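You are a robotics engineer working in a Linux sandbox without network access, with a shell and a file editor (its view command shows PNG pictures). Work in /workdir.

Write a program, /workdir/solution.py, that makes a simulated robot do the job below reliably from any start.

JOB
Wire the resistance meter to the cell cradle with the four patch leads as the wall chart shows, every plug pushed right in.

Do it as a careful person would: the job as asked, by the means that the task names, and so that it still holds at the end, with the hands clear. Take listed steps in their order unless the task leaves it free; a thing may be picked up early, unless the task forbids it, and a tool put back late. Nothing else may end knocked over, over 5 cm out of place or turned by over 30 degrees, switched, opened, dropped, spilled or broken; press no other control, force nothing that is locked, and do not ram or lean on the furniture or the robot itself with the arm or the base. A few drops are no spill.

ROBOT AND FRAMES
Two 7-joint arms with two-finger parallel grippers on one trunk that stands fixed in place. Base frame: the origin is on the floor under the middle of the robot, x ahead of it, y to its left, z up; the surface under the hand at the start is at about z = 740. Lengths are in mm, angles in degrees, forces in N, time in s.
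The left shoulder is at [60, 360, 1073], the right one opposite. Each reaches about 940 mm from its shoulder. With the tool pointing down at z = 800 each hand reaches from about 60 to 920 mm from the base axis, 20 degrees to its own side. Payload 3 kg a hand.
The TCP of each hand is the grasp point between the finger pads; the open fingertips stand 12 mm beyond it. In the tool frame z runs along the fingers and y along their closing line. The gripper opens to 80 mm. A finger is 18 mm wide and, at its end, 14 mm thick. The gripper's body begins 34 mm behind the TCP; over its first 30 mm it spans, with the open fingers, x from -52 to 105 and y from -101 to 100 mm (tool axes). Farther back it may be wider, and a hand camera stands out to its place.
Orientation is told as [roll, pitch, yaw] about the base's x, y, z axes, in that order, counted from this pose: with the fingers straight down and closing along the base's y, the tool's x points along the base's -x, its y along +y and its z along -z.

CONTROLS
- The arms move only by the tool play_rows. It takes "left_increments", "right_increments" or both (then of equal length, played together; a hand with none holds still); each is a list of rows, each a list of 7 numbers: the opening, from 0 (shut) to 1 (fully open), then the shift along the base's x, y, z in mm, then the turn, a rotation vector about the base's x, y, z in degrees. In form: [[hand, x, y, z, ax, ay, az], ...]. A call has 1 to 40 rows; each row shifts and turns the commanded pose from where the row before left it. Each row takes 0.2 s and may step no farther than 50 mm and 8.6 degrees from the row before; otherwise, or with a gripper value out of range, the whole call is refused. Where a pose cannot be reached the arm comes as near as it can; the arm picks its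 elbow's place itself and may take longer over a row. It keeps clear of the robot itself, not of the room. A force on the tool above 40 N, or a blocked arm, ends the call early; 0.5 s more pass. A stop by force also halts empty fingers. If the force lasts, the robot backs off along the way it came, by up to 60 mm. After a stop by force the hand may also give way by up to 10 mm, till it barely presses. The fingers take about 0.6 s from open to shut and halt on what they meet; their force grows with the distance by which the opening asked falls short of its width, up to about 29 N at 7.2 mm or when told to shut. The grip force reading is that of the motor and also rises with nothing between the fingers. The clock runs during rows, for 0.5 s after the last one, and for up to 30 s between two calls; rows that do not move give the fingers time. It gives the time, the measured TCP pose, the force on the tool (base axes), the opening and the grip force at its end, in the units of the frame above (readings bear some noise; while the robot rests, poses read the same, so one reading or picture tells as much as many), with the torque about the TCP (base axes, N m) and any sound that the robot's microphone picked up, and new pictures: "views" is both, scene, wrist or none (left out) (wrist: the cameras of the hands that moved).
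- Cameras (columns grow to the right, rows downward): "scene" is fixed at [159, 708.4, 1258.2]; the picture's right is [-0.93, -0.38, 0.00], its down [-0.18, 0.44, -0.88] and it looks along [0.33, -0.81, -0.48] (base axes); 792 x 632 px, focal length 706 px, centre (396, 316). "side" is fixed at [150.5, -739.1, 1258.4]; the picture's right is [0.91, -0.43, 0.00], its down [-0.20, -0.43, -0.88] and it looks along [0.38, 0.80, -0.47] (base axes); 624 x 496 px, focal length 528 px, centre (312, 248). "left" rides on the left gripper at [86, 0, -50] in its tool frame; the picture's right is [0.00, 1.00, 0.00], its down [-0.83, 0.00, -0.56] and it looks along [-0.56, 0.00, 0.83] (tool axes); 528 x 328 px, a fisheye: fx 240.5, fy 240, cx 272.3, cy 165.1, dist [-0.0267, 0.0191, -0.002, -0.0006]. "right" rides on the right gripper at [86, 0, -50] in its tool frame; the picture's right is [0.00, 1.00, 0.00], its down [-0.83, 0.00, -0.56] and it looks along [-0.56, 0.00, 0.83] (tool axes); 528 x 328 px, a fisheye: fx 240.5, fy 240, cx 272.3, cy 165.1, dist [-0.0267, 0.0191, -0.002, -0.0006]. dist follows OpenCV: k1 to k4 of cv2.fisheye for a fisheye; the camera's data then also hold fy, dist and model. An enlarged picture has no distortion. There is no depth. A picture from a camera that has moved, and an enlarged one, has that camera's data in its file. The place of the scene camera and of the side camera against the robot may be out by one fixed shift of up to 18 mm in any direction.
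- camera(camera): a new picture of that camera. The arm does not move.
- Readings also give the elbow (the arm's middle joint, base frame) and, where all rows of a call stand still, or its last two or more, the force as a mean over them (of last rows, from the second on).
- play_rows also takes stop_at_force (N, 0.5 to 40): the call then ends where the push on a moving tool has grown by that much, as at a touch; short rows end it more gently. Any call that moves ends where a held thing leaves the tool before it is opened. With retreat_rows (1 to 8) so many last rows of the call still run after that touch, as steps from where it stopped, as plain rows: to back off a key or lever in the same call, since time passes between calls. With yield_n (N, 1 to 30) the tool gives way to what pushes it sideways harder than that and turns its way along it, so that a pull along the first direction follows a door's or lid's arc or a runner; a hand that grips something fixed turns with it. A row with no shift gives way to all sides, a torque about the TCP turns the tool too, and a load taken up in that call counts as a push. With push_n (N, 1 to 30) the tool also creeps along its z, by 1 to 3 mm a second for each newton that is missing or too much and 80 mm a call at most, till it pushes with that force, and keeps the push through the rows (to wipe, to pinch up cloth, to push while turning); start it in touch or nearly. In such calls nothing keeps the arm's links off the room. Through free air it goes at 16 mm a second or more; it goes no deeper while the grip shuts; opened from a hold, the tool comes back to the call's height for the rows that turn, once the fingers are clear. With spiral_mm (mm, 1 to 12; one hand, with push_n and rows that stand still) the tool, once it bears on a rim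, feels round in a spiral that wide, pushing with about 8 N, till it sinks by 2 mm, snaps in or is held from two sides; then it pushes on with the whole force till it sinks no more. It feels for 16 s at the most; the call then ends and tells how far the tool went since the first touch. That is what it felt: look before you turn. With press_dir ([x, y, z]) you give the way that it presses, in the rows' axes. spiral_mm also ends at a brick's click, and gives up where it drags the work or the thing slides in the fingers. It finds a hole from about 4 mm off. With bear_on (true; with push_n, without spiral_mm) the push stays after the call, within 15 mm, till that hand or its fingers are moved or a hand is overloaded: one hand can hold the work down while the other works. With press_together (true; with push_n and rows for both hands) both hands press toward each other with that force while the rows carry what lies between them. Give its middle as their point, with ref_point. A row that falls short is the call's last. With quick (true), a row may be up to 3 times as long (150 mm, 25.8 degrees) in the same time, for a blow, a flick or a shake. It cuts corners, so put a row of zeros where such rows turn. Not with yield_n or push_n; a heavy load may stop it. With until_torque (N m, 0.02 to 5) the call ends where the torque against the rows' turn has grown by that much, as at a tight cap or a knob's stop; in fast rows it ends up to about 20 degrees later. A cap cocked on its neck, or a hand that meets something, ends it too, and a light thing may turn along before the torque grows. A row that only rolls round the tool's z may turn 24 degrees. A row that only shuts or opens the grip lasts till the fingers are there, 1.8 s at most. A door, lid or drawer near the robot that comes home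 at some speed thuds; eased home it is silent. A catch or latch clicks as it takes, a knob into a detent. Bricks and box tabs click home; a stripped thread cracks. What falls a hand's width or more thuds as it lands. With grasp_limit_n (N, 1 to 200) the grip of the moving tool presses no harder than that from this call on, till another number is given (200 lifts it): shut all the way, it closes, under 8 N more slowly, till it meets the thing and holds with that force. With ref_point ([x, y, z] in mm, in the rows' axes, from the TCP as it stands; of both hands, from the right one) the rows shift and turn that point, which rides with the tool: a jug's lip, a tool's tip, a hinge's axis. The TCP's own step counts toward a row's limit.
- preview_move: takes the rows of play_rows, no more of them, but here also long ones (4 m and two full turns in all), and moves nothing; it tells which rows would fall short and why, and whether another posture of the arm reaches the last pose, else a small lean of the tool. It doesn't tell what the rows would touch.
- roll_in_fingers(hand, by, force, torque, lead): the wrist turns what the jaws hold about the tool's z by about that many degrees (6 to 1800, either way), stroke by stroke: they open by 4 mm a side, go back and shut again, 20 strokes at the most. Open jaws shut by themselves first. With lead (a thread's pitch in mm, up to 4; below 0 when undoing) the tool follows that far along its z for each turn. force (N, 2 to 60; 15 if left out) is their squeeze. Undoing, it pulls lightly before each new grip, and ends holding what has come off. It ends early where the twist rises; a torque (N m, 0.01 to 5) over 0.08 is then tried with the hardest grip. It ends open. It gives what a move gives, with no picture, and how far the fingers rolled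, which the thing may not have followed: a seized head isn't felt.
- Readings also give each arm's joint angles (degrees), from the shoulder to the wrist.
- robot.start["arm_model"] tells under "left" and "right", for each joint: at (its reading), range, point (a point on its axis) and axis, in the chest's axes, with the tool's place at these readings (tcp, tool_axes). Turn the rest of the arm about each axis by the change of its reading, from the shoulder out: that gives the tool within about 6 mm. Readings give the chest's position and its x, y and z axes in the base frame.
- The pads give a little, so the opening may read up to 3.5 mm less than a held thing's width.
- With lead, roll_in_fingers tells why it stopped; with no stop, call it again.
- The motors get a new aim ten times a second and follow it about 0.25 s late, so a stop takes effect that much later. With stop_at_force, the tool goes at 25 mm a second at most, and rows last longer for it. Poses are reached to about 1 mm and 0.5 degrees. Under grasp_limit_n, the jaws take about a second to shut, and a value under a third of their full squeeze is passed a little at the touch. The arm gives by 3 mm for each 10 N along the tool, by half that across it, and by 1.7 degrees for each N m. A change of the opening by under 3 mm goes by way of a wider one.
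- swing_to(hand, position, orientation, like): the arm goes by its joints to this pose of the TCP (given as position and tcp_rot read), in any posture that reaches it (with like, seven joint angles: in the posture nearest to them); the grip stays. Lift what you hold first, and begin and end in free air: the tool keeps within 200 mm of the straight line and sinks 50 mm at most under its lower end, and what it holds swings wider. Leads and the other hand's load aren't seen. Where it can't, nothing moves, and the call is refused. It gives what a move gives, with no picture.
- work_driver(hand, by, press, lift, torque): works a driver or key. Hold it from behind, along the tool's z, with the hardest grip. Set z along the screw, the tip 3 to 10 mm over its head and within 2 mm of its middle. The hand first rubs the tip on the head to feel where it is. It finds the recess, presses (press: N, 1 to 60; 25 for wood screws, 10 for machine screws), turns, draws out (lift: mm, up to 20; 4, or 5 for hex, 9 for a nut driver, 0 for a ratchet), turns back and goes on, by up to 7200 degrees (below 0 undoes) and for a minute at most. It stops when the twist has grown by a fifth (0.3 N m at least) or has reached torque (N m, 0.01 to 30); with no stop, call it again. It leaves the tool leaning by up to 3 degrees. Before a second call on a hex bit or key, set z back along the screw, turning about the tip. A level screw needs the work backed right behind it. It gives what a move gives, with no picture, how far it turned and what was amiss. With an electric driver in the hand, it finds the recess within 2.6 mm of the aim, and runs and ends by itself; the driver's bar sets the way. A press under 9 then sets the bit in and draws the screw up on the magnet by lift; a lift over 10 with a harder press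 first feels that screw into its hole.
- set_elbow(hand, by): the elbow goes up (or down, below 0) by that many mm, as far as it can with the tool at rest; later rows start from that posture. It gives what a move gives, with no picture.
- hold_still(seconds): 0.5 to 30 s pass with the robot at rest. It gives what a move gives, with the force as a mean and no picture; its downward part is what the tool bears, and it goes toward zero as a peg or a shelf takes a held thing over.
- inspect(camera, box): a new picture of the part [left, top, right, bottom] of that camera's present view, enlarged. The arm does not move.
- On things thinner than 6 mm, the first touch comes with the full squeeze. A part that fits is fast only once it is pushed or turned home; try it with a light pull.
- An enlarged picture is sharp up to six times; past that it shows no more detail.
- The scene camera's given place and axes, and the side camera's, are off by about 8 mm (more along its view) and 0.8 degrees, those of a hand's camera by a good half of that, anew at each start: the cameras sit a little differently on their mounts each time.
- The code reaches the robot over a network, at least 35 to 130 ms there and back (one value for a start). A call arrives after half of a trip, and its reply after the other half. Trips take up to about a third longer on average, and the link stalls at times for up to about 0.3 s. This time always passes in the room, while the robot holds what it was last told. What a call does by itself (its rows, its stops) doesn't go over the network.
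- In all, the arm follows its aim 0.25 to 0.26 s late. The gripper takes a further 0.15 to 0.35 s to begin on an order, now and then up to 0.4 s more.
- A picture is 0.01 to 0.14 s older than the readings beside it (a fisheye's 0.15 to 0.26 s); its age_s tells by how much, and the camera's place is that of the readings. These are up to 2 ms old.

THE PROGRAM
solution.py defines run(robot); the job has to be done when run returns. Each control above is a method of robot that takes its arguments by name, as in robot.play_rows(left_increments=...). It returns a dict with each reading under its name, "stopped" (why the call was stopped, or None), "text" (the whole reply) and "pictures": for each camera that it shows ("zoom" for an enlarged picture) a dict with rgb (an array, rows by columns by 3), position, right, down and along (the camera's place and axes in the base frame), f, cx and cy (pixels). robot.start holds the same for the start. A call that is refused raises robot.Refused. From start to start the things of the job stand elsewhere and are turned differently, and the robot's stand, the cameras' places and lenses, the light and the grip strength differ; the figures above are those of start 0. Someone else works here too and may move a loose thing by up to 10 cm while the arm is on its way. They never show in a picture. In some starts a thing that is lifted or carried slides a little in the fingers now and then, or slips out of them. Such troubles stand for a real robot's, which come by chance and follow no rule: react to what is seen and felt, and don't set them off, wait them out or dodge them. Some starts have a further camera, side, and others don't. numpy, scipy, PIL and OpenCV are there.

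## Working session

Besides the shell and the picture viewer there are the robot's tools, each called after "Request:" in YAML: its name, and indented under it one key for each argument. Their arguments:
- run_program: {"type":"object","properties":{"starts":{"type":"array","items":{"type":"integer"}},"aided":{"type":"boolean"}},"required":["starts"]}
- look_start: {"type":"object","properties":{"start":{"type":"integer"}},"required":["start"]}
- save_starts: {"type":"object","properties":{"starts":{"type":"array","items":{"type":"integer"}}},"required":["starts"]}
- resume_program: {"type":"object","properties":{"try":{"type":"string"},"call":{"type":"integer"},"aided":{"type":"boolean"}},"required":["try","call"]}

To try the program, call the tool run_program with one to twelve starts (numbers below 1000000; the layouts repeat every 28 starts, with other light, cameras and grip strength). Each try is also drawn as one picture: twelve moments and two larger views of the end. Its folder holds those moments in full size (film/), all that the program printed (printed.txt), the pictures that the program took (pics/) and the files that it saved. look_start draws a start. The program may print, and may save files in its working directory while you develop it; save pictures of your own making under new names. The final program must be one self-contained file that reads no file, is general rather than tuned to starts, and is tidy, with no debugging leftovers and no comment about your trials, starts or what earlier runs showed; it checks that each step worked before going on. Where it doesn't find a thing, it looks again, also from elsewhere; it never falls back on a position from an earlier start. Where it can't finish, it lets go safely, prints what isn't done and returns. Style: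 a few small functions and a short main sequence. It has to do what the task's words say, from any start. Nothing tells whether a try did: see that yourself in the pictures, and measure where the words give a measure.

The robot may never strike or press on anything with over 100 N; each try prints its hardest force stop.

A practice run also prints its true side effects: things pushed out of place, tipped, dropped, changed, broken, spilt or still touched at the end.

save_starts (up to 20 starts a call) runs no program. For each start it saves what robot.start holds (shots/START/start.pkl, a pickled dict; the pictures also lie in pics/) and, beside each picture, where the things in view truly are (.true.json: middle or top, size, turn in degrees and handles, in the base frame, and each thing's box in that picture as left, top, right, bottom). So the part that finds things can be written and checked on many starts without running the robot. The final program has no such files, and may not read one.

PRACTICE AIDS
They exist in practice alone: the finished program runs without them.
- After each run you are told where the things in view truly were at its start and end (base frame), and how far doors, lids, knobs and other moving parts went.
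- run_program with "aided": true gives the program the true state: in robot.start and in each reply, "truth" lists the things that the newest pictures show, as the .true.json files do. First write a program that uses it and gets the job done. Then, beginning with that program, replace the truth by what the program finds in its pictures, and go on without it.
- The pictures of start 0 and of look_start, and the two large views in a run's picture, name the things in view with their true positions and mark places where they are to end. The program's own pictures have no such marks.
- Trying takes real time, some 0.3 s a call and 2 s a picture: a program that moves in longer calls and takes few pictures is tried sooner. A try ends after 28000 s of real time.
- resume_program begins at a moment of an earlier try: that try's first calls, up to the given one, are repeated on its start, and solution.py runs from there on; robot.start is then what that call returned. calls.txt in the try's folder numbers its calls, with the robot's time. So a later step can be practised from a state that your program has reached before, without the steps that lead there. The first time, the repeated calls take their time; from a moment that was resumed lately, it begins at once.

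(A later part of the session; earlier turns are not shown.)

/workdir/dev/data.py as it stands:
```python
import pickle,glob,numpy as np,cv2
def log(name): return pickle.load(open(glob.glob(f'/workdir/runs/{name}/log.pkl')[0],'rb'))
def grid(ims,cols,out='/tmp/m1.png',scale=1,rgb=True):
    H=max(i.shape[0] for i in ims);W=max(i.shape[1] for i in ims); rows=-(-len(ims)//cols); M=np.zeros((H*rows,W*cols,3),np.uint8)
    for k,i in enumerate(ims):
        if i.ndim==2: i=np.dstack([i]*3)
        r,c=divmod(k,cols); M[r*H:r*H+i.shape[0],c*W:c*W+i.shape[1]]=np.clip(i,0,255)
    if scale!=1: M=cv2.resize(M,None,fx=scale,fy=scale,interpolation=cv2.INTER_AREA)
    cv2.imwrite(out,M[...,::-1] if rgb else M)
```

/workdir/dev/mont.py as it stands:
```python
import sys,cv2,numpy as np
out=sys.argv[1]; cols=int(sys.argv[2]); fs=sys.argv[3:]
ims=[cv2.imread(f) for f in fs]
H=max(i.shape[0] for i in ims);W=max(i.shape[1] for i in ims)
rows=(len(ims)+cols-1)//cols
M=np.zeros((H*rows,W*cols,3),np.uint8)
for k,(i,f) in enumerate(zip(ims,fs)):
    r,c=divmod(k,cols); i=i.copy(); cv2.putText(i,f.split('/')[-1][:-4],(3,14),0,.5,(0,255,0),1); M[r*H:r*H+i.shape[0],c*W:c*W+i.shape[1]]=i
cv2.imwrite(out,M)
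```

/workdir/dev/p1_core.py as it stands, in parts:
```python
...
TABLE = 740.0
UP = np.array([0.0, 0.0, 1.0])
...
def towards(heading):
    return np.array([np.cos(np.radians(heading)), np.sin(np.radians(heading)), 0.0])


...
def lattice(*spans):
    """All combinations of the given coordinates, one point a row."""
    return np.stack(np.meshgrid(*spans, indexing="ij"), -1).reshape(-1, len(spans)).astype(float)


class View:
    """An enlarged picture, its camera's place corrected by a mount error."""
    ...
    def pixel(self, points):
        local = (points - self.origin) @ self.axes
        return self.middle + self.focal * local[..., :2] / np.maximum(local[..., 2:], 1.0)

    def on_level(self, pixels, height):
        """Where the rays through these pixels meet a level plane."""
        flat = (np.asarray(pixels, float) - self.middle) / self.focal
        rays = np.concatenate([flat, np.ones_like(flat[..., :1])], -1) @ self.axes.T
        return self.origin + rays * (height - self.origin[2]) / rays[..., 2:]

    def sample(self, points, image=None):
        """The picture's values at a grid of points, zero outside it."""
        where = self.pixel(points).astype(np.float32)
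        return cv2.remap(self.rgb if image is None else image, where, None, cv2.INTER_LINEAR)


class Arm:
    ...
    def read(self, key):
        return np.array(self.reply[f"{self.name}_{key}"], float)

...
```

View /tmp/m1.png

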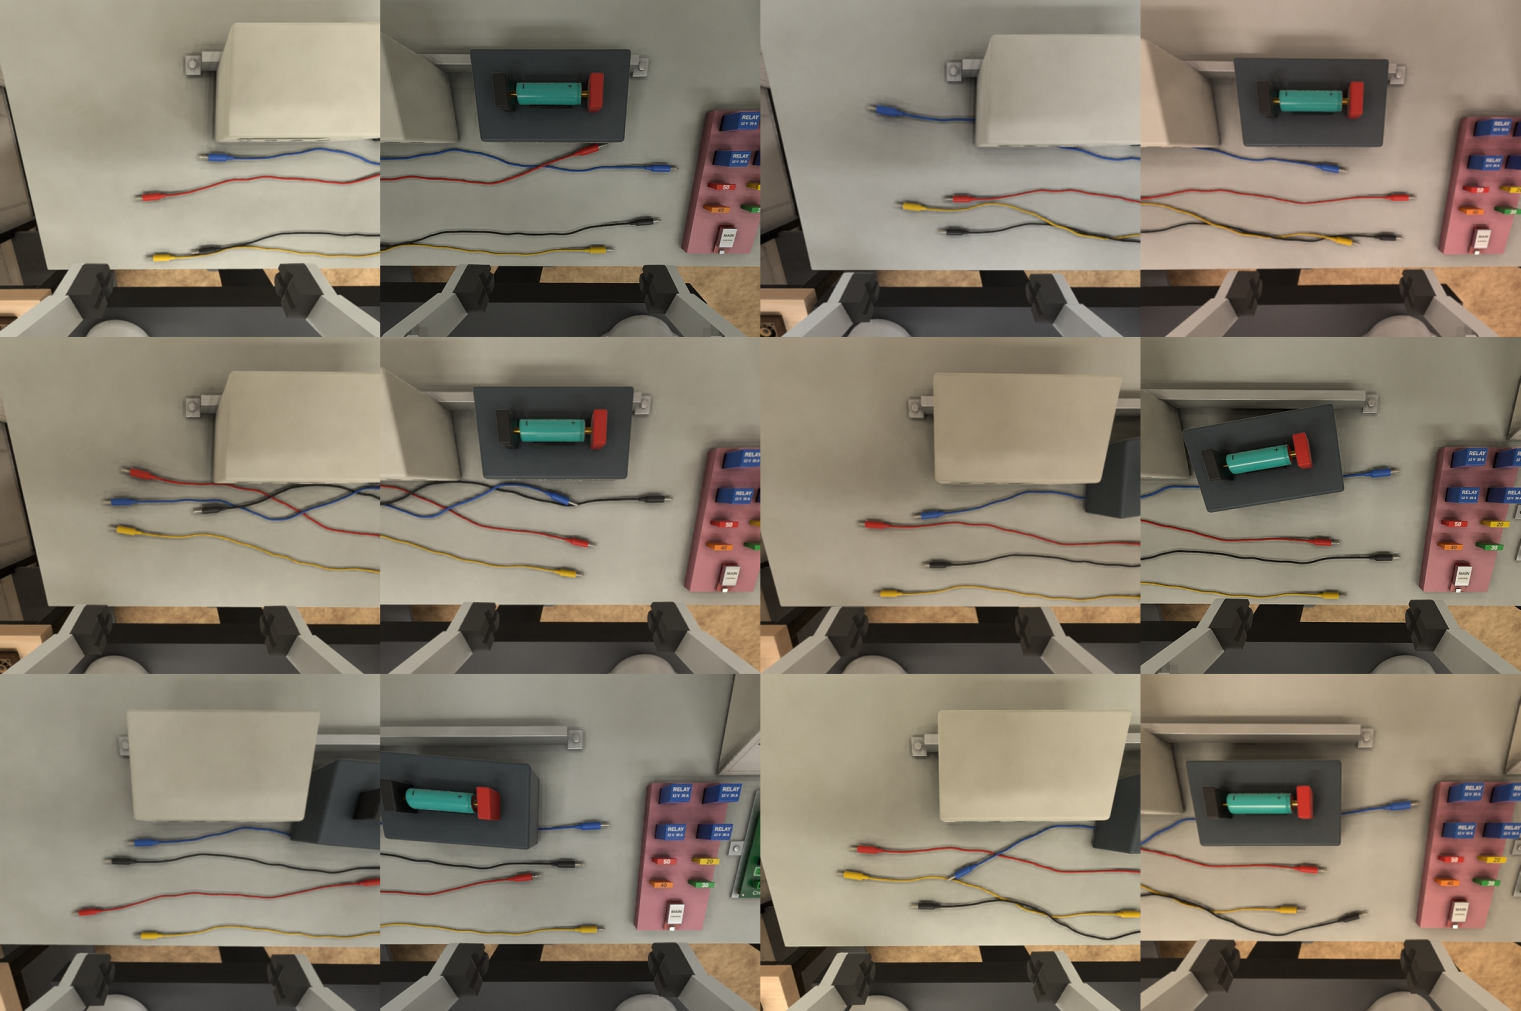

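```bash
cd /workdir/dev; python3 - <<'E'
from data import *
exec(open('p1_core.py').read())
ims=[]
for k in (29,34,35,45):
    for i in log(f'010_start{k}'):
        if i['tag']=='hover': ims.append(cv2.resize(i['pic']['rgb'],(300,300),interpolation=cv2.INTER_AREA))
grid(ims,5)
for k in (29,34,35,36,45):
    for i in log(f'010_start{k}')[:2]:
        v=View(i['pic'],np.zeros(6)); P=lattice(np.arange(270,430,3),v.origin[1]+np.arange(-150,150,3),[742]); t=np.median(v.sample(P[None])[0],0)
        n=v.rgb/t; m=np.zeros(n.shape[:2],np.uint8); cv2.fillConvexPoly(m,cv2.convexHull(v.pixel(P).astype(np.int32)),1); q=n[m>0]; r,g,b=q.T; s=q.sum(1)
        f=lambda sc:np.round(np.median(q[np.argsort(-sc)[:60]],0),2)
        print(k,i['cam'],t.round(),'red',f((r-g)/s),'yel',f((g-b)/s),'blue',f((b-r)/s),'blk',f(-q.max(1)))
E
```

```text
29 left [191. 185. 167.] red [0.93 0.28 0.25] yel [1.01 0.83 0.18] blue [0.88 0.89 0.91] blk [0.18 0.18 0.16]
29 right [138. 136. 123.] red [0.76 0.23 0.19] yel [0.04 0.03 0.  ] blue [0.56 0.56 0.59] blk [0.04 0.03 0.  ]
34 left [165. 162. 153.] red [0.89 0.25 0.23] yel [1.1  0.89 0.21] blue [0.65 0.66 0.68] blk [0.19 0.19 0.18]
34 right [184. 164. 148.] red [0.86 0.24 0.22] yel [0.85 0.68 0.15] blue [0.89 0.91 0.93] blk [0.18 0.16 0.15]
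35 left [169. 161. 141.] red [0.99 0.8  0.18] yel [1.08 0.88 0.18] blue [0.32 0.42 0.69] blk [0.41 0.38 0.33]
35 right [176. 169. 152.] red [0.82 0.23 0.2 ] yel [0.95 0.77 0.16] blue [0.98 0.99 1.  ] blk [0.38 0.34 0.3 ]
36 left [162. 150. 130.] red [0.96 0.27 0.23] yel [1.07 0.88 0.19] blue [0.4  0.52 0.83] blk [0.2  0.18 0.15]
36 right [153. 147. 129.] red [0.58 0.13 0.08] yel [0.07 0.05 0.  ] blue [1.   1.02 1.06] blk [0.05 0.03 0.  ]
45 left [181. 172. 149.] red [0.75 0.28 0.24] yel [0.53 0.42 0.14] blue [0.28 0.44 0.83] blk [0.17 0.16 0.12]
45 right [189. 171. 146.] red [0.9  0.25 0.21] yel [0.94 0.76 0.16] blue [0.92 0.94 0.97] blk [0.2  0.18 0.16]
```

View /tmp/m1.png

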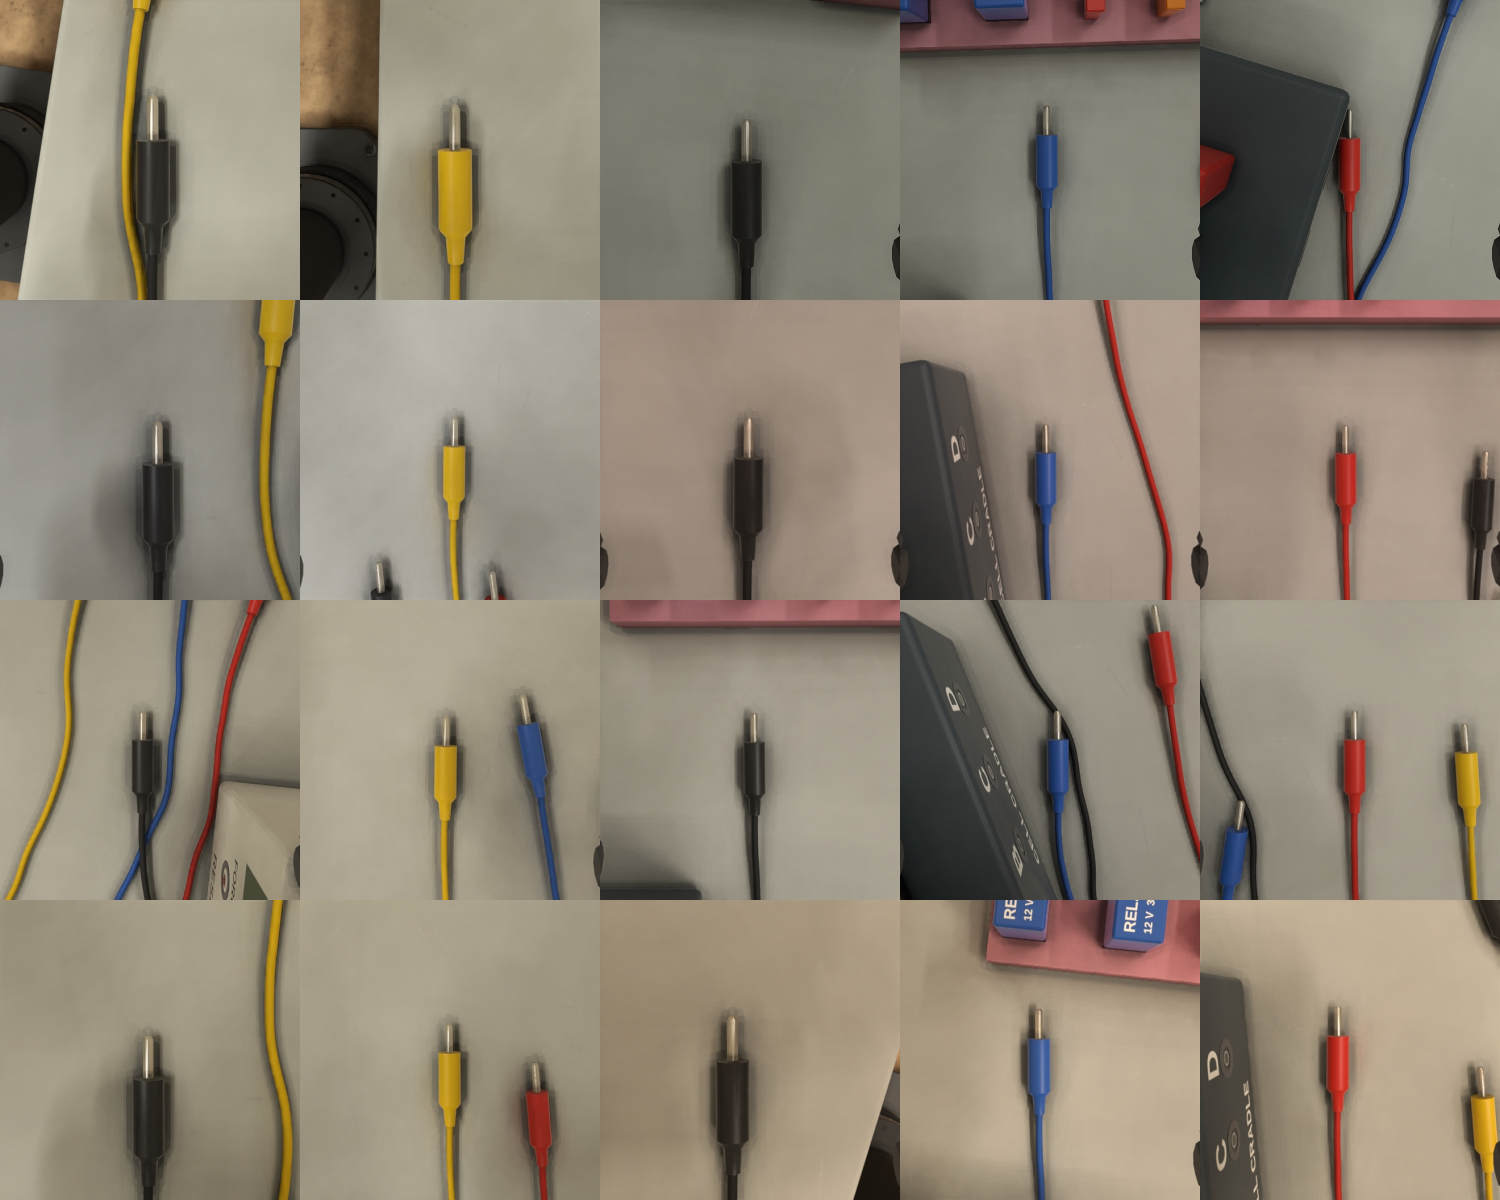

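```bash
cd /workdir/runs/009_start0/pics; python3 ../../../dev/mont.py /tmp/m1.png 3 068_zoom.png 070_zoom.png 101_zoom.png;  python3 -c "
import cv2;i=cv2.imread('/tmp/m1.png');cv2.imwrite('/tmp/m1.png',cv2.resize(i,None,fx=.75,fy=.75,interpolation=cv2.INTER_AREA))"
```

```text
(no output)
```

View /tmp/m1.png

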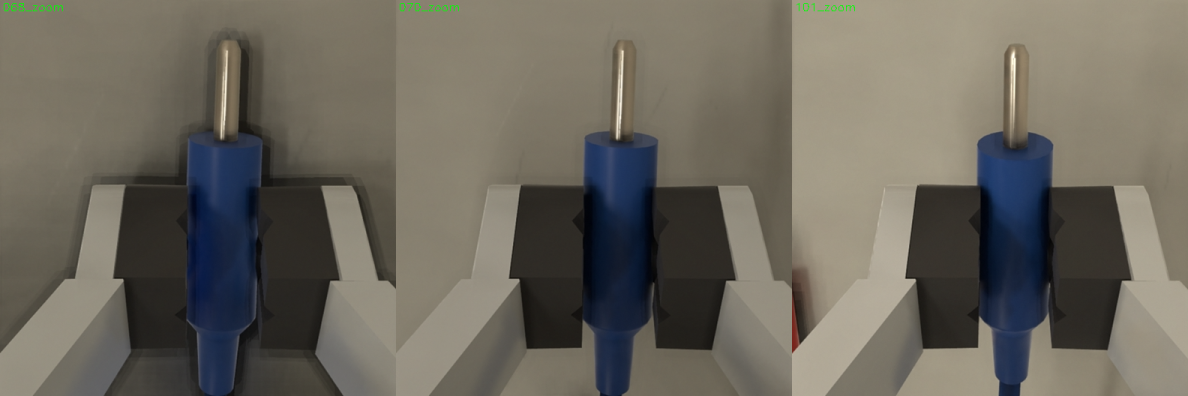

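```bash
cd /workdir/dev; cat > p2_box.py <<'E'


# ------------------------------------------------------ meter and cradle

SOCKET_HEIGHT = TABLE + 45
SOCKET_PLACES = np.array([54.0, 18.0, -18.0, -54.0])
BOX_DEPTH, BOX_HALF_WIDTH = 100.0, 90.0


class Box:
    """The meter or the cradle: the middle of its socket row, and its heading."""

    def __init__(self, name, height, ring_profile):
        self.name, self.top = name, TABLE + height
        radius = np.hypot(*np.mgrid[-10:10.1:0.25, -10:10.1:0.25])
        self.ring = np.interp(radius, *ring_profile).astype(np.float32)
        self.middle, self.heading = None, 0.0

    def at(self, inward, leftward, height=None):
        """Points given in the box's own axes, from the middle of its face."""
        inward, leftward, z = np.broadcast_arrays(inward, leftward, height or self.middle[2])
        flat = inward[..., None] * towards(self.heading) + leftward[..., None] * towards(self.heading + 90)
        return flat + self.middle * [1, 1, 0] + z[..., None] * UP

    def outline(self, margin=0.0, height=TABLE):
        back, half = BOX_DEPTH + margin, BOX_HALF_WIDTH + margin
        return self.at([-margin, -margin, back, back], [half, -half, -half, half], height)


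def whitened(view):
    """The picture in units of the table's colour."""
    high, low = view.rgb.max(-1), view.rgb.min(-1)
    plain = low > 0.68 * high
    plain &= high > 0.7 * np.percentile(high[plain], 95)
    return view.rgb / np.median(view.rgb[plain], axis=0)


def largest_patch(mask):
    """The pixels (column, row) of a mask's largest connected part."""
    count, labels, stats, _ = cv2.connectedComponentsWithStats(mask.astype(np.uint8))
    if count < 2:
        return np.zeros((0, 2))
    return np.argwhere(labels == 1 + stats[1:, cv2.CC_STAT_AREA].argmax())[:, ::-1]


def spot_cradle(view, cradle):
    """Place the cradle roughly, by the teal cell on its top."""
    red, green, blue = whitened(view).transpose(2, 0, 1)
    patch = largest_patch((green > 1.6 * red) & (green > 0.85 * blue) & (green > 0.35) & (blue > 1.4 * red))
    if len(patch) < 300:
        return False
    points = view.on_level(patch, TABLE + 100)[:, :2]
    centre, size, angle = cv2.minAreaRect(points.astype(np.float32))
    cradle.heading = (angle + (90 if size[0] > size[1] else 0) + 90) % 180 - 90
    cradle.middle = np.r_[centre, SOCKET_HEIGHT] - BOX_DEPTH / 2 * towards(cradle.heading)
    return 60 < max(size) < 85


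def spot_meter(view, meter):
    """Place the meter roughly, by the green display on its face."""
    red, green, blue = whitened(view).transpose(2, 0, 1)
    patch = largest_patch((green > 1.1 * red) & (green > 1.18 * blue) & (green > 0.1))
    if len(patch) < 800:
        return False
    meter.middle = view.on_level(patch.mean(0), TABLE + 90) * [1, 1, 0] + [0, -25, SOCKET_HEIGHT]
    return True


def ring_scores(view, box, leftward, reach):
    """How much each place on the box's face looks like a socket; and the places."""
    down, right = np.mgrid[-reach[1] - 10:reach[1] + 10.1:0.25, -reach[0] - 10:reach[0] + 10.1:0.25]
    points = box.at(0, leftward - right) - down[..., None] * UP
    face = np.ascontiguousarray(view.sample(points)[..., 0])
    return cv2.matchTemplate(face, box.ring, cv2.TM_CCOEFF_NORMED), points[40:-40, 40:-40]


def find_socket(view, box, leftward, reach=4):
    """The pixel of the socket near this place on the face, or None."""
    scores, points = ring_scores(view, box, leftward, (reach, reach))
    if scores.max() < 0.5:
        return None
    weights = np.maximum(scores - 0.9 * scores.max(), 0)
    return view.pixel(np.tensordot(weights, points, 2) / weights.sum())


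def find_socket_row(view, box):
    """Move the box to where the picture shows its four sockets; their pixels."""
    scores, points = ring_scores(view, box, 0, (90, 35))
    spread = cv2.dilate(scores, np.ones((41, 49), np.uint8))
    total = sum(np.roll(spread + 0.1 * scores, int(4 * place), axis=1) for place in SOCKET_PLACES)
    row, column = np.unravel_index(total[:, 216:-216].argmax(), total[:, 216:-216].shape)
    pixels = []
    for place in SOCKET_PLACES:
        left = column + 216 - int(4 * place)
        near = np.s_[max(row - 20, 0):row + 21, max(left - 24, 0):left + 25]
        if scores[near].max() < 0.4:
            return None
        pixels.append(view.pixel(points[near].reshape(-1, 3)[scores[near].argmax()]))
    sockets = view.on_level(pixels, box.middle[2])
    across = sockets[0] - sockets[-1]
    if not 98 < np.linalg.norm(across) < 118:
        return None
    box.middle, box.heading = sockets.mean(0), np.degrees(np.arctan2(-across[0], across[1]))
    pixels = [find_socket(view, box, place) for place in SOCKET_PLACES]
    return None if any(pixel is None for pixel in pixels) else np.array(pixels)


def fit_mount(arm, box, sightings):
    """Find the camera's mount error and the box's place from several sightings."""
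    def misses(values):
        box.middle, box.heading = values[6:9], values[9]
        sockets = box.at(0, SOCKET_PLACES)
        seen = [View(view.picture, values[:6]).pixel(sockets) - pixels for view, pixels in sightings]
        return np.r_[np.ravel(seen), values[:3] / 20, values[3:6] / 2]

    fit = least_squares(misses, np.r_[arm.mount, box.middle, box.heading], loss="soft_l1")
    arm.mount = fit.x[:6]
    return np.sqrt(np.mean(misses(fit.x) ** 2))


def new_boxes():
    meter = Box("meter", 115, ([2.0, 2.6, 4.3, 5.0, 7.9, 8.6], [0, 0.8, 0.8, 0.15, 0.15, 1]))
    cradle = Box("cradle", 78, ([2.2, 3.0, 3.8, 4.6, 5.4, 8.1, 8.8], [0, 1, 0.2, 0.2, 0.42, 0.42, 0.25]))
    return meter, cradle
E
cat > t2.py <<'E'
from data import *
import types
exec(open('p1_core.py').read()); exec(open('p2_box.py').read())
np.set_printoptions(precision=2,suppress=True)
for k in (29,34,35,36,40,45):
    L=log(f'010_start{k}'); meter,cradle=new_boxes(); Z=np.zeros(6)
    print(k,'cradle',spot_cradle(View(L[1]['pic'],Z),cradle),cradle.middle,round(cradle.heading,1),end=' ')
    c=[i for i in L if i['tag']=='cal']
    print('meter',spot_meter(View(c[0]['pic'],Z),meter),meter.middle)
    for h,b in(('left',meter),('right',cradle)):
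        S=[]; arm=types.SimpleNamespace(mount=Z); sc=[]
        for i in c:
            if i['cam']!=h: continue
            v=View(i['pic'],Z); p=find_socket_row(v,b)
            if p is not None: S.append((v,p)); sc.append(min(ring_scores(v,b,q,(4,4))[0].max() for q in SOCKET_PLACES))
        if S:
            e=fit_mount(arm,b,S); print('  ',h,len(S),'rms %.2f'%e,arm.mount,b.middle,round(b.heading,2),np.array(sc))
E
python3 t2.py
```

```text
29 cradle True [ 485.38 -177.2   785.  ] 0.0 meter False NoneTraceback (most recent call last):
  File "/workdir/dev/t2.py", line 14, in <module>
    v=View(i['pic'],Z); p=find_socket_row(v,b)
                          ~~~~~~~~~~~~~~~^^^^^
  File "<string>", line 88, in find_socket_row
  File "<string>", line 72, in ring_scores
  File "<string>", line 21, in at
TypeError: 'NoneType' object is not subscriptable
```

```bash
cd /workdir/dev; python3 - <<'E'
from data import *
exec(open('p1_core.py').read()); exec(open('p2_box.py').read())
np.set_printoptions(precision=2,suppress=True)
ims=[]
for k,y in ((29,70),(34,70),(35,70),(36,120),(40,170),(45,120)):
    c=[i for i in log(f'010_start{k}') if i['tag']=='cal']; v=View(c[0]['pic'],np.zeros(6)); w=whitened(v)
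    f=lambda y0,z:np.median(v.sample(lattice([485],y+y0+np.arange(-4,4),z+np.arange(-2,2))[None],w)[0],0)
    print(k,f(25,836),f(25,800),f(-70,845)); ims.append(v.rgb)
grid(ims,6,scale=.45)
E
```

```text
29 [0.35 0.38 0.31] [0.84 0.83 0.81] [0.97 0.96 0.96]
34 [0.52 0.52 0.48] [0.78 0.76 0.73] [1.05 1.05 1.05]
35 [0.33 0.36 0.3 ] [0.73 0.71 0.71] [0.98 0.97 0.95]
36 [0.37 0.4  0.33] [0.65 0.64 0.61] [0.98 0.97 0.95]
40 [0.35 0.38 0.32] [0.79 0.79 0.77] [0.91 0.9  0.89]
45 [0.68 0.67 0.63] [0.82 0.8  0.78] [0.98 0.97 0.97]
```

View /tmp/m1.png

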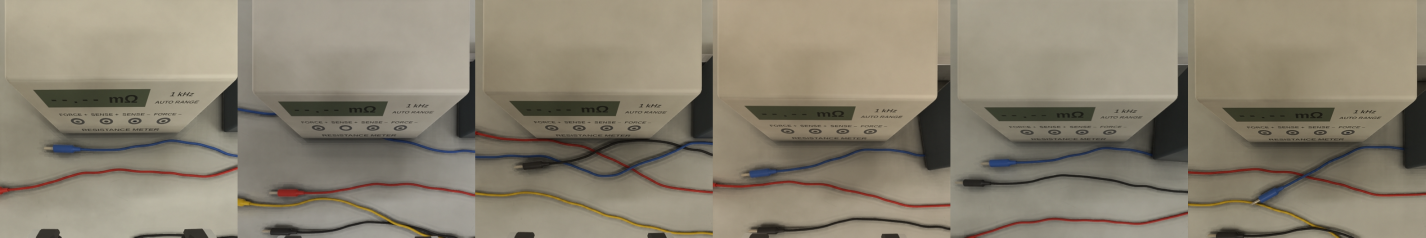

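```bash
cd /workdir/dev; python3 - <<'E'
s=open('p2_box.py').read()
s=s.replace('''    red, green, blue = whitened(view).transpose(2, 0, 1)
    patch = largest_patch((green > 1.1 * red) & (green > 1.18 * blue) & (green > 0.1))''','''    red, green, blue = cv2.blur(whitened(view), (5, 5)).transpose(2, 0, 1)
    patch = largest_patch((green > 1.03 * red) & (green > 1.1 * blue) & (green > 0.1) & (green < 0.7))''')
open('p2_box.py','w').write(s)
E
python3 t2.py
```

```text
29 cradle True [ 485.38 -177.2   785.  ] 0.0 meter True [495.4   70.69 785.  ]
   left 4 rms 0.10 [-1.29  5.34  3.62  0.25  0.13  0.11] [486.01  70.51 787.2 ] 0.06 [0.82 0.77 0.79 0.71]
   right 3 rms 0.11 [ 2.07  0.42 -0.76 -0.62  0.07  0.35] [ 484.55 -180.15  782.15] -0.38 [0.67 0.6  0.64]
34 cradle True [ 476.23 -177.54  785.  ] 0.2 meter True [481.35  69.43 785.  ]
   left 4 rms 0.07 [-1.4  -2.94 -2.22 -0.09 -0.07 -0.06] [484.37  71.76 784.26] -0.1 [0.8  0.81 0.92 0.94]
35 cradle True [ 484.61 -180.31  785.  ] 0.2 meter True [483.71  71.44 785.  ]
   left 4 rms 0.14 [-1.33  0.02  1.84  0.    0.36  0.5 ] [483.89  71.67 780.5 ] -0.72 [0.92 0.93 0.93 0.93]
   right 4 rms 0.08 [-0.74  1.41 -2.44 -0.15  0.08 -0.26] [ 485.02 -180.18  785.08] 0.47 [0.61 0.69 0.66 0.76]
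36 cradle True [ 456.63 -124.59  785.  ] 8.8 meter True [484.43 125.32 785.  ]
   left 4 rms 0.11 [ 0.69 -1.17  5.02 -0.27  0.43  0.26] [485.19 123.57 776.78] -0.45 [0.92 0.93 0.94 0.95]
   right 3 rms 0.13 [ 0.67  4.23 -1.03  0.   -0.2  -0.26] [ 452.36 -125.84  787.48] 9.02 [0.6  0.78 0.76]
40 cradle True [452.65 -47.1  785.  ] -4.2 meter True [482.23 170.62 785.  ]
   left 4 rms 0.14 [-0.04 -3.95  0.25  0.23  0.08 -0.28] [485.59 170.55 785.46] 0.18 [0.88 0.91 0.87 0.89]
45 cradle True [ 448.37 -118.57  785.  ] 0.2 meter True [481.18 121.8  785.  ]
   left 4 rms 0.06 [ 0.04 -4.06 -0.13  0.02  0.33  0.12] [484.27 120.6  785.4 ] 0.23 [0.89 0.9  0.87 0.88]
```

```bash
cd /workdir/dev; python3 - <<'E'
s=open('p2_box.py').read()
s=s.replace("box.middle, box.heading = values[6:9], values[9]","box.middle, box.heading = np.r_[values[6:8], SOCKET_HEIGHT], values[8]").replace("np.r_[arm.mount, box.middle, box.heading]","np.r_[arm.mount, box.middle[:2], box.heading]")
open('p2_box.py','w').write(s)
E
python3 t2.py | grep rms;  python3 - <<'E'
from data import *
exec(open('p1_core.py').read()); exec(open('p2_box.py').read())
ims=[]
for k in (34,45,29):
    L=log(f'010_start{k}'); meter,b=new_boxes(); spot_cradle(View(L[1]['pic'],np.zeros(6)),b)
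    for i in L:
        if i['tag']=='cal' and i['cam']=='right':
            v=View(i['pic'],np.zeros(6)); d,r=np.mgrid[-35:35:.4,-76:76:.4]; ims.append(v.sample(b.at(0,-r)-d[...,None]*UP)*1.6)
grid(ims,4)
E
```

```text
   left 4 rms 0.11 [-2.33  5.38  5.81  0.23  0.11  0.35] [485.89  71.31 785.  ] -0.19 [0.82 0.77 0.79 0.71]
   right 3 rms 0.12 [ 0.6   0.46 -3.59 -0.58  0.11  0.68] [ 484.62 -179.12  785.  ] -0.68 [0.67 0.6  0.64]
   left 4 rms 0.07 [-1.05 -2.96 -2.96 -0.09 -0.06 -0.15] [484.41  71.48 785.  ] -0.0 [0.8  0.81 0.92 0.94]
   left 4 rms 0.17 [ 0.87  0.02 -2.64  0.06  0.4  -0.08] [484.04  70.02 785.  ] -0.13 [0.92 0.93 0.93 0.93]
   right 4 rms 0.08 [-0.71  1.41 -2.36 -0.15  0.08 -0.27] [ 485.02 -180.21  785.  ] 0.48 [0.61 0.69 0.66 0.76]
   left 4 rms 0.21 [ 4.68 -1.38 -3.23 -0.2   0.47 -0.73] [485.52 120.58 785.  ] 0.54 [0.92 0.93 0.94 0.95]
   right 3 rms 0.14 [ 1.97  4.15  1.38 -0.06 -0.21 -0.56] [ 452.34 -126.74  785.  ] 9.3 [0.6  0.78 0.76]
   left 4 rms 0.14 [-0.25 -3.94  0.72  0.23  0.07 -0.22] [485.57 170.72 785.  ] 0.13 [0.88 0.91 0.87 0.89]
   left 4 rms 0.06 [-0.16 -4.06  0.27  0.01  0.33  0.18] [484.25 120.75 785.  ] 0.17 [0.89 0.9  0.87 0.88]
```

View /tmp/m1.png

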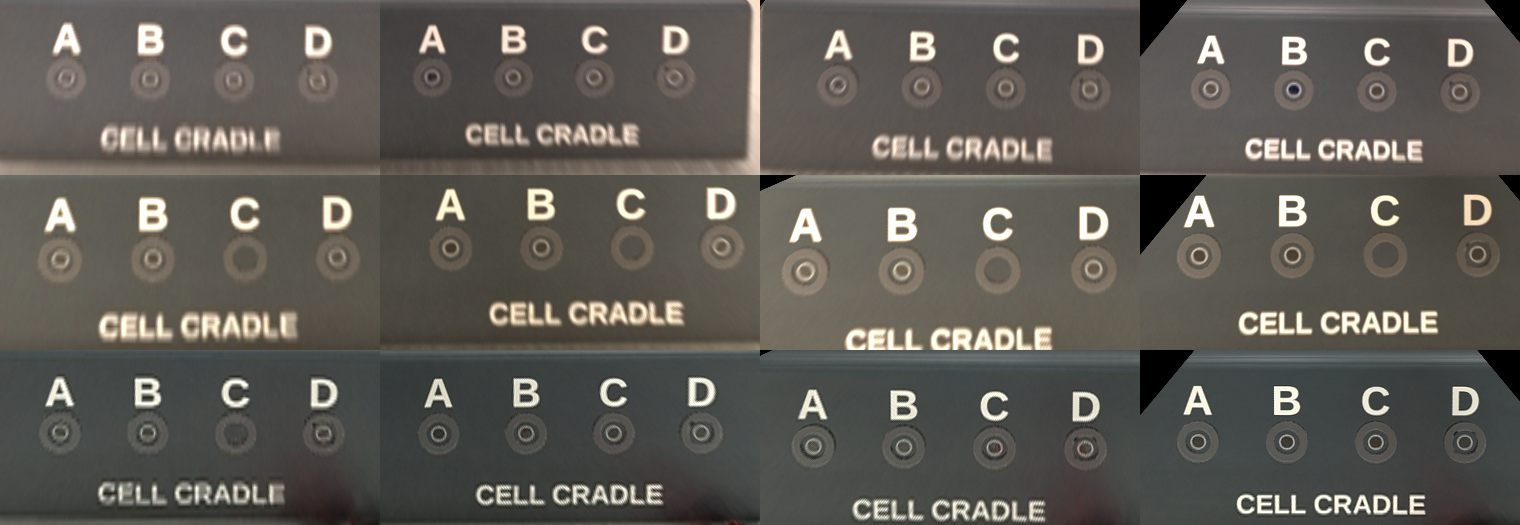

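```bash
cd /workdir/dev; python3 - <<'E'
s=open('p2_box.py').read()
a=s.index('    def __init__(self, name, height'); b=s.index('    def at(')
s=s[:a]+'''    def __init__(self, name, height, washer_tint):
        self.name, self.top = name, TABLE + height
        self.washer_tint = np.float32(washer_tint)
        self.middle, self.heading = None, 0.0

'''+s[b:]
a=s.index('def ring_scores'); b=s.index('def find_socket(')
s=s[:a]+'''def washer_scores(view, box, leftward, reach):
    """How much each place on the face looks like a socket's washer; and the places."""
    down, right = np.mgrid[-reach[1] - 10:reach[1] + 10.1:0.25, -reach[0] - 10:reach[0] + 10.1:0.25]
    points = box.at(0, leftward - right) - down[..., None] * UP
    face = cv2.GaussianBlur(view.sample(points) @ box.washer_tint, (0, 0), 1.5)
    radius = np.hypot(*np.mgrid[-10:10.1:0.25, -10:10.1:0.25])
    washer = np.interp(radius, [4.4, 5.5, 7.8, 8.9], [0, 1, 1, 0]).astype(np.float32)
    counted = ((radius > 4.3) & (radius < 10)).astype(np.float32)
    scores = cv2.matchTemplate(face, washer, cv2.TM_CCOEFF_NORMED, mask=counted)
    return np.where(np.abs(scores) < 1, scores, 0), points[40:-40, 40:-40]


'''+s[b:]
s=s.replace('ring_scores','washer_scores')
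a=s.index('def new_boxes')
s=s[:a]+'''def new_boxes():
    return Box("meter", 115, [-1, -1, -1]), Box("cradle", 78, [1, 0, -0.5])
'''
open('p2_box.py','w').write(s)
E
sed -i 's/ring_scores/washer_scores/' t2.py; time python3 t2.py | grep rms; sed -i 's/\[1, 0, -0.5\]/[1, 0, 0]/' p2_box.py; python3 t2.py | grep right; sed -i 's/78, \[1, 0, 0\]/78, [1, 0, -0.8]/' p2_box.py; python3 t2.py | grep right
```

```text
   left 4 rms 0.11 [-2.32  5.43  5.84  0.25  0.12  0.32] [485.96  71.33 785.  ] -0.17 [0.88 0.83 0.86 0.77]
   right 4 rms 0.21 [ 0.89  0.1  -3.66 -0.7  -0.08  0.8 ] [ 484.59 -179.14  785.  ] -0.93 [0.88 0.9  0.89 0.91]
   left 4 rms 0.07 [-1.01 -2.94 -2.95 -0.07 -0.07 -0.16] [484.44  71.49 785.  ] 0.0 [0.96 0.98 0.97 0.98]
   right 4 rms 0.36 [-1.61 -4.19 -9.65 -0.2   0.91  0.21] [ 484.39 -179.87  785.  ] -0.01 [0.75 0.75 0.87 0.72]
   left 4 rms 0.18 [ 0.89  0.03 -2.63  0.07  0.4  -0.1 ] [484.1   70.03 785.  ] -0.13 [0.97 0.97 0.97 0.99]
   right 4 rms 0.08 [-0.53  1.41 -2.24 -0.18  0.08 -0.38] [ 484.76 -180.21  785.  ] 0.53 [0.89 0.89 0.91 0.93]
   left 4 rms 0.21 [ 4.69 -1.37 -3.24 -0.19  0.47 -0.73] [485.57 120.59 785.  ] 0.54 [0.96 0.97 0.98 0.99]
   right 4 rms 0.18 [ 2.11  4.24  1.67 -0.07 -0.02 -0.87] [ 451.99 -126.91  785.  ] 9.67 [0.82 0.78 0.86 0.79]
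   left 4 rms 0.15 [-0.22 -3.94  0.69  0.23  0.07 -0.24] [485.61 170.72 785.  ] 0.14 [0.94 0.96 0.94 0.96]
   left 4 rms 0.06 [-0.18 -4.04  0.26  0.02  0.32  0.2 ] [484.28 120.77 785.  ] 0.14 [0.95 0.96 0.95 0.96]
   right 3 rms 0.12 [ 5.85  3.43  6.22 -0.15 -0.03  0.01] [ 442.21 -127.91  785.  ] 0.26 [0.81 0.8  0.63]
   right 4 rms 0.21 [ 0.94  0.02 -3.61 -0.72 -0.11  0.81] [ 484.57 -179.16  785.  ] -0.94 [0.87 0.87 0.87 0.88]
   right 4 rms 0.36 [-1.59 -4.21 -9.66 -0.22  0.9   0.21] [ 484.36 -179.88  785.  ] -0.01 [0.79 0.76 0.86 0.7 ]
   right 4 rms 0.08 [-0.5   1.37 -2.21 -0.19  0.07 -0.39] [ 484.72 -180.2   785.  ] 0.53 [0.88 0.87 0.89 0.9 ]
   right 4 rms 0.19 [ 2.08  4.21  1.69 -0.08 -0.01 -0.87] [ 451.95 -126.92  785.  ] 9.68 [0.78 0.74 0.81 0.73]
   right 2 rms 0.11 [ 5.4   3.52  6.64 -0.06  0.06  0.08] [ 442.27 -127.87  785.  ] 0.27 [0.8  0.77]
   right 4 rms 0.23 [ 0.8   0.23 -3.74 -0.66 -0.04  0.78] [ 484.62 -179.12  785.  ] -0.91 [0.83 0.91 0.87 0.91]
   right 4 rms 0.34 [-1.71 -4.16 -9.66 -0.17  0.91  0.27] [ 484.45 -179.85  785.  ] -0.07 [0.67 0.72 0.85 0.73]
   right 4 rms 0.09 [-0.62  1.49 -2.29 -0.15  0.09 -0.35] [ 484.82 -180.2   785.  ] 0.49 [0.84 0.9  0.92 0.95]
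   right 4 rms 0.18 [ 2.12  4.27  1.65 -0.05 -0.03 -0.87] [ 452.06 -126.89  785.  ] 9.67 [0.86 0.82 0.9  0.84]
   right 3 rms 0.12 [ 5.85  3.44  6.18 -0.13 -0.03  0.01] [ 442.29 -127.91  785.  ] 0.27 [0.81 0.8  0.67]
real	0m8.319s
user	0m8.077s
sys	0m0.416s
```

```bash
cd /workdir/dev; sed -i 's/78, \[1, 0, -0.8\]/78, [1, 0, -0.5]/' p2_box.py; cat > t3.py <<'E'
from data import *
import types
exec(open('p1_core.py').read()); exec(open('p2_box.py').read())
np.set_printoptions(precision=2,suppress=True,linewidth=150)
for k in (29,34,35,36,45):
    L=log(f'010_start{k}'); meter,cradle=new_boxes(); Z=np.zeros(6)
    spot_cradle(View(L[1]['pic'],Z),cradle); c=[i for i in L if i['tag']=='cal']; spot_meter(View(c[0]['pic'],Z),meter)
    for h,b in(('left',meter),('right',cradle)):
        S=[]
        for i in c:
            if i['cam']!=h: continue
            v=View(i['pic'],Z); p=find_socket_row(v,b)
            if p is not None: S.append((v,p))
        for useF in(0,1):
            def mis(x):
                b.middle,b.heading=np.r_[x[6:8],785],x[8]; out=[]
                for v,p in S:
                    w=View(v.picture,x[:6]); w.focal*=1+useF*x[9]/100; out.append(w.pixel(b.at(0,SOCKET_PLACES))-p)
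                return np.r_[np.ravel(out),x[:3]/20,x[3:6]/2,x[9]/10]
            r=least_squares(mis,np.r_[Z,b.middle[:2],b.heading,0]); e=r.fun[:-7].reshape(-1,4,2)
            print(k,h,useF,'rms %.2f'%np.sqrt(np.mean(e**2)),r.x, e.mean(1).ravel() if not useF else '')
E
python3 t3.py
```

```text
29 left 0 rms 0.08 [ -2.32   5.43   5.84   0.25   0.12   0.32 485.96  71.33  -0.17   0.  ] [-0.08 -0.03  0.02  0.04  0.05  0.02 -0.01 -0.02]
29 left 1 rms 0.08 [ -2.29   5.5    5.73   0.29   0.12   0.31 485.96  71.32  -0.16   0.14] 
29 right 0 rms 0.21 [   0.89    0.1    -3.65   -0.7    -0.09    0.8   484.58 -179.14   -0.93    0.  ] [-0.23  0.28  0.07 -0.2   0.2  -0.11 -0.08  0.07]
29 right 1 rms 0.21 [   0.88    0.11   -3.67   -0.69   -0.08    0.8   484.58 -179.14   -0.94    0.02] 
34 left 0 rms 0.06 [ -1.01  -2.94  -2.95  -0.07  -0.07  -0.16 484.44  71.49   0.     0.  ] [ 0.06 -0.03 -0.02  0.03 -0.01  0.03 -0.02 -0.03]
34 left 1 rms 0.05 [ -1.05  -3.11  -2.65  -0.15  -0.06  -0.15 484.45  71.5   -0.01  -0.33] 
34 right 0 rms 0.36 [  -1.74   -4.25   -9.51   -0.19    0.91    0.31  484.4  -179.89   -0.1     0.  ] [ 0.14  0.11  0.05  0.01  0.01  0.06 -0.12 -0.12]
34 right 1 rms 0.35 [  -1.62   -4.6    -8.8    -0.34    0.89    0.27  484.41 -179.93   -0.06   -0.7 ] 
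35 left 0 rms 0.19 [  0.9    0.03  -2.63   0.07   0.4   -0.1  484.1   70.02  -0.12   0.  ] [ 0.18  0.26 -0.05 -0.23 -0.17 -0.15  0.07  0.13]
35 left 1 rms 0.19 [  0.88  -0.04  -2.52   0.05   0.41  -0.09 484.1   70.03  -0.13  -0.12] 
35 right 0 rms 0.08 [  -0.53    1.41   -2.24   -0.18    0.08   -0.38  484.76 -180.21    0.53    0.  ] [ 0.02  0.04 -0.01 -0.01 -0.01 -0.01  0.   -0.  ]
35 right 1 rms 0.07 [  -0.57    1.55   -2.46   -0.12    0.08   -0.37  484.76 -180.2     0.51    0.26] 
36 left 0 rms 0.20 [  4.69  -1.36  -3.24  -0.19   0.47  -0.72 485.57 120.59   0.53   0.  ] [ 0.3   0.19 -0.13 -0.14 -0.22 -0.02  0.1  -0.01]
36 left 1 rms 0.20 [  4.6   -1.55  -2.89  -0.28   0.48  -0.69 485.57 120.61   0.5   -0.38] 
36 right 0 rms 0.18 [   2.11    4.24    1.66   -0.07   -0.02   -0.87  452.   -126.91    9.67    0.  ] [ 0.19 -0.18 -0.06  0.16 -0.16  0.08  0.07 -0.06]
36 right 1 rms 0.17 [   2.19    4.04    1.97   -0.17   -0.03   -0.9   452.   -126.92    9.69   -0.39] 
45 left 0 rms 0.04 [ -0.18  -4.03   0.26   0.02   0.32   0.2  484.28 120.77   0.14   0.  ] [ 0.   -0.02  0.01  0.03  0.02  0.02 -0.02 -0.03]
45 left 1 rms 0.04 [ -0.17  -4.     0.2    0.03   0.32   0.19 484.28 120.76   0.14   0.07] 
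45 right 0 rms 0.09 [   5.85    3.43    6.22   -0.15   -0.04    0.01  442.21 -127.91    0.26    0.  ] [-0.02 -0.01  0.    0.    0.01  0.  ]
45 right 1 rms 0.07 [   5.95    3.6     5.92   -0.05   -0.02   -0.06  442.22 -127.94    0.34    0.38] 
```

```bash
cd /workdir/dev; cat > cal.py <<'E'
from data import *
import types
exec(open('p1_core.py').read()); exec(open('p2_box.py').read())
np.set_printoptions(precision=2,suppress=True,linewidth=170)
def calibrated(name):
    L=log(name); meter,cradle=new_boxes(); Z=np.zeros(6); M={}
    spot_cradle(View([i for i in L if i['cam']=='right'][0]['pic'],Z),cradle); c=[i for i in L if i['tag']=='cal']; spot_meter(View(c[0]['pic'],Z),meter)
    for h,b in(('left',meter),('right',cradle)):
        arm=types.SimpleNamespace(mount=Z); S=[]
        for i in c:
            if i['cam']!=h: continue
            v=View(i['pic'],Z); p=find_socket_row(v,b)
            if p is not None: S.append((v,p))
        if S: fit_mount(arm,b,S)
        M[h]=arm.mount
    return L,meter,cradle,M
E
python3 - <<'E'
from cal import *
L,m,c,M=calibrated('010_start29')
i=[i for i in L if i['tag']=='hover'][1]; v=View(i['pic'],M['left']); w=whitened(v)
a,b=np.mgrid[-40:40:.1,-12:12:.1]; P=np.array([279,259,746.])+a[...,None]*towards(91)+b[...,None]*towards(181)
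o=v.sample(P,w); y=(o[...,1]-o[...,2])/o.sum(-1)>.15
for k in range(0,800,10):
    if y[k].any(): print('%.0f:%.1f(%.1f)'%(a[k,0],y[k].sum()*.1,b[k][y[k]].mean()),end=' ')
print(a[y].max()); grid([np.rot90(o*170)],1)
E
```

```text
-40:3.6(-0.6) -39:3.6(-0.6) -38:3.6(-0.6) -37:3.7(-0.7) -36:3.7(-0.7) -35:3.7(-0.7) -34:3.6(-0.7) -33:3.6(-0.7) -32:3.7(-0.8) -31:3.8(-0.8) -30:3.7(-0.9) -29:4.6(-1.0) -28:5.4(-0.9) -27:5.5(-0.9) -26:5.8(-0.9) -25:5.9(-0.9) -24:6.0(-0.8) -23:6.1(-0.9) -22:6.3(-0.9) -21:6.3(-0.9) -20:6.4(-0.9) -19:8.1(-1.2) -18:9.2(-1.0) -17:10.9(-0.9) -16:11.6(-0.9) -15:11.6(-0.9) -14:11.6(-0.9) -13:11.6(-0.9) -12:11.6(-0.9) -11:11.6(-0.9) -10:11.6(-0.9) -9:11.6(-0.9) -8:11.6(-0.9) -7:11.6(-0.9) -6:11.6(-0.9) -5:11.6(-0.9) -4:11.6(-0.9) -3:11.7(-0.9) -2:11.8(-0.8) -1:11.6(-0.8) 0:11.6(-0.8) 1:11.6(-0.8) 2:11.7(-0.8) 3:11.6(-0.8) 4:11.7(-0.8) 5:11.7(-0.8) 6:11.7(-0.8) 7:11.7(-0.8) 8:11.7(-0.8) 9:11.7(-0.8) 10:11.7(-0.8) 11:11.7(-0.8) 12:1.7(-3.9) 12.700000000000003
```

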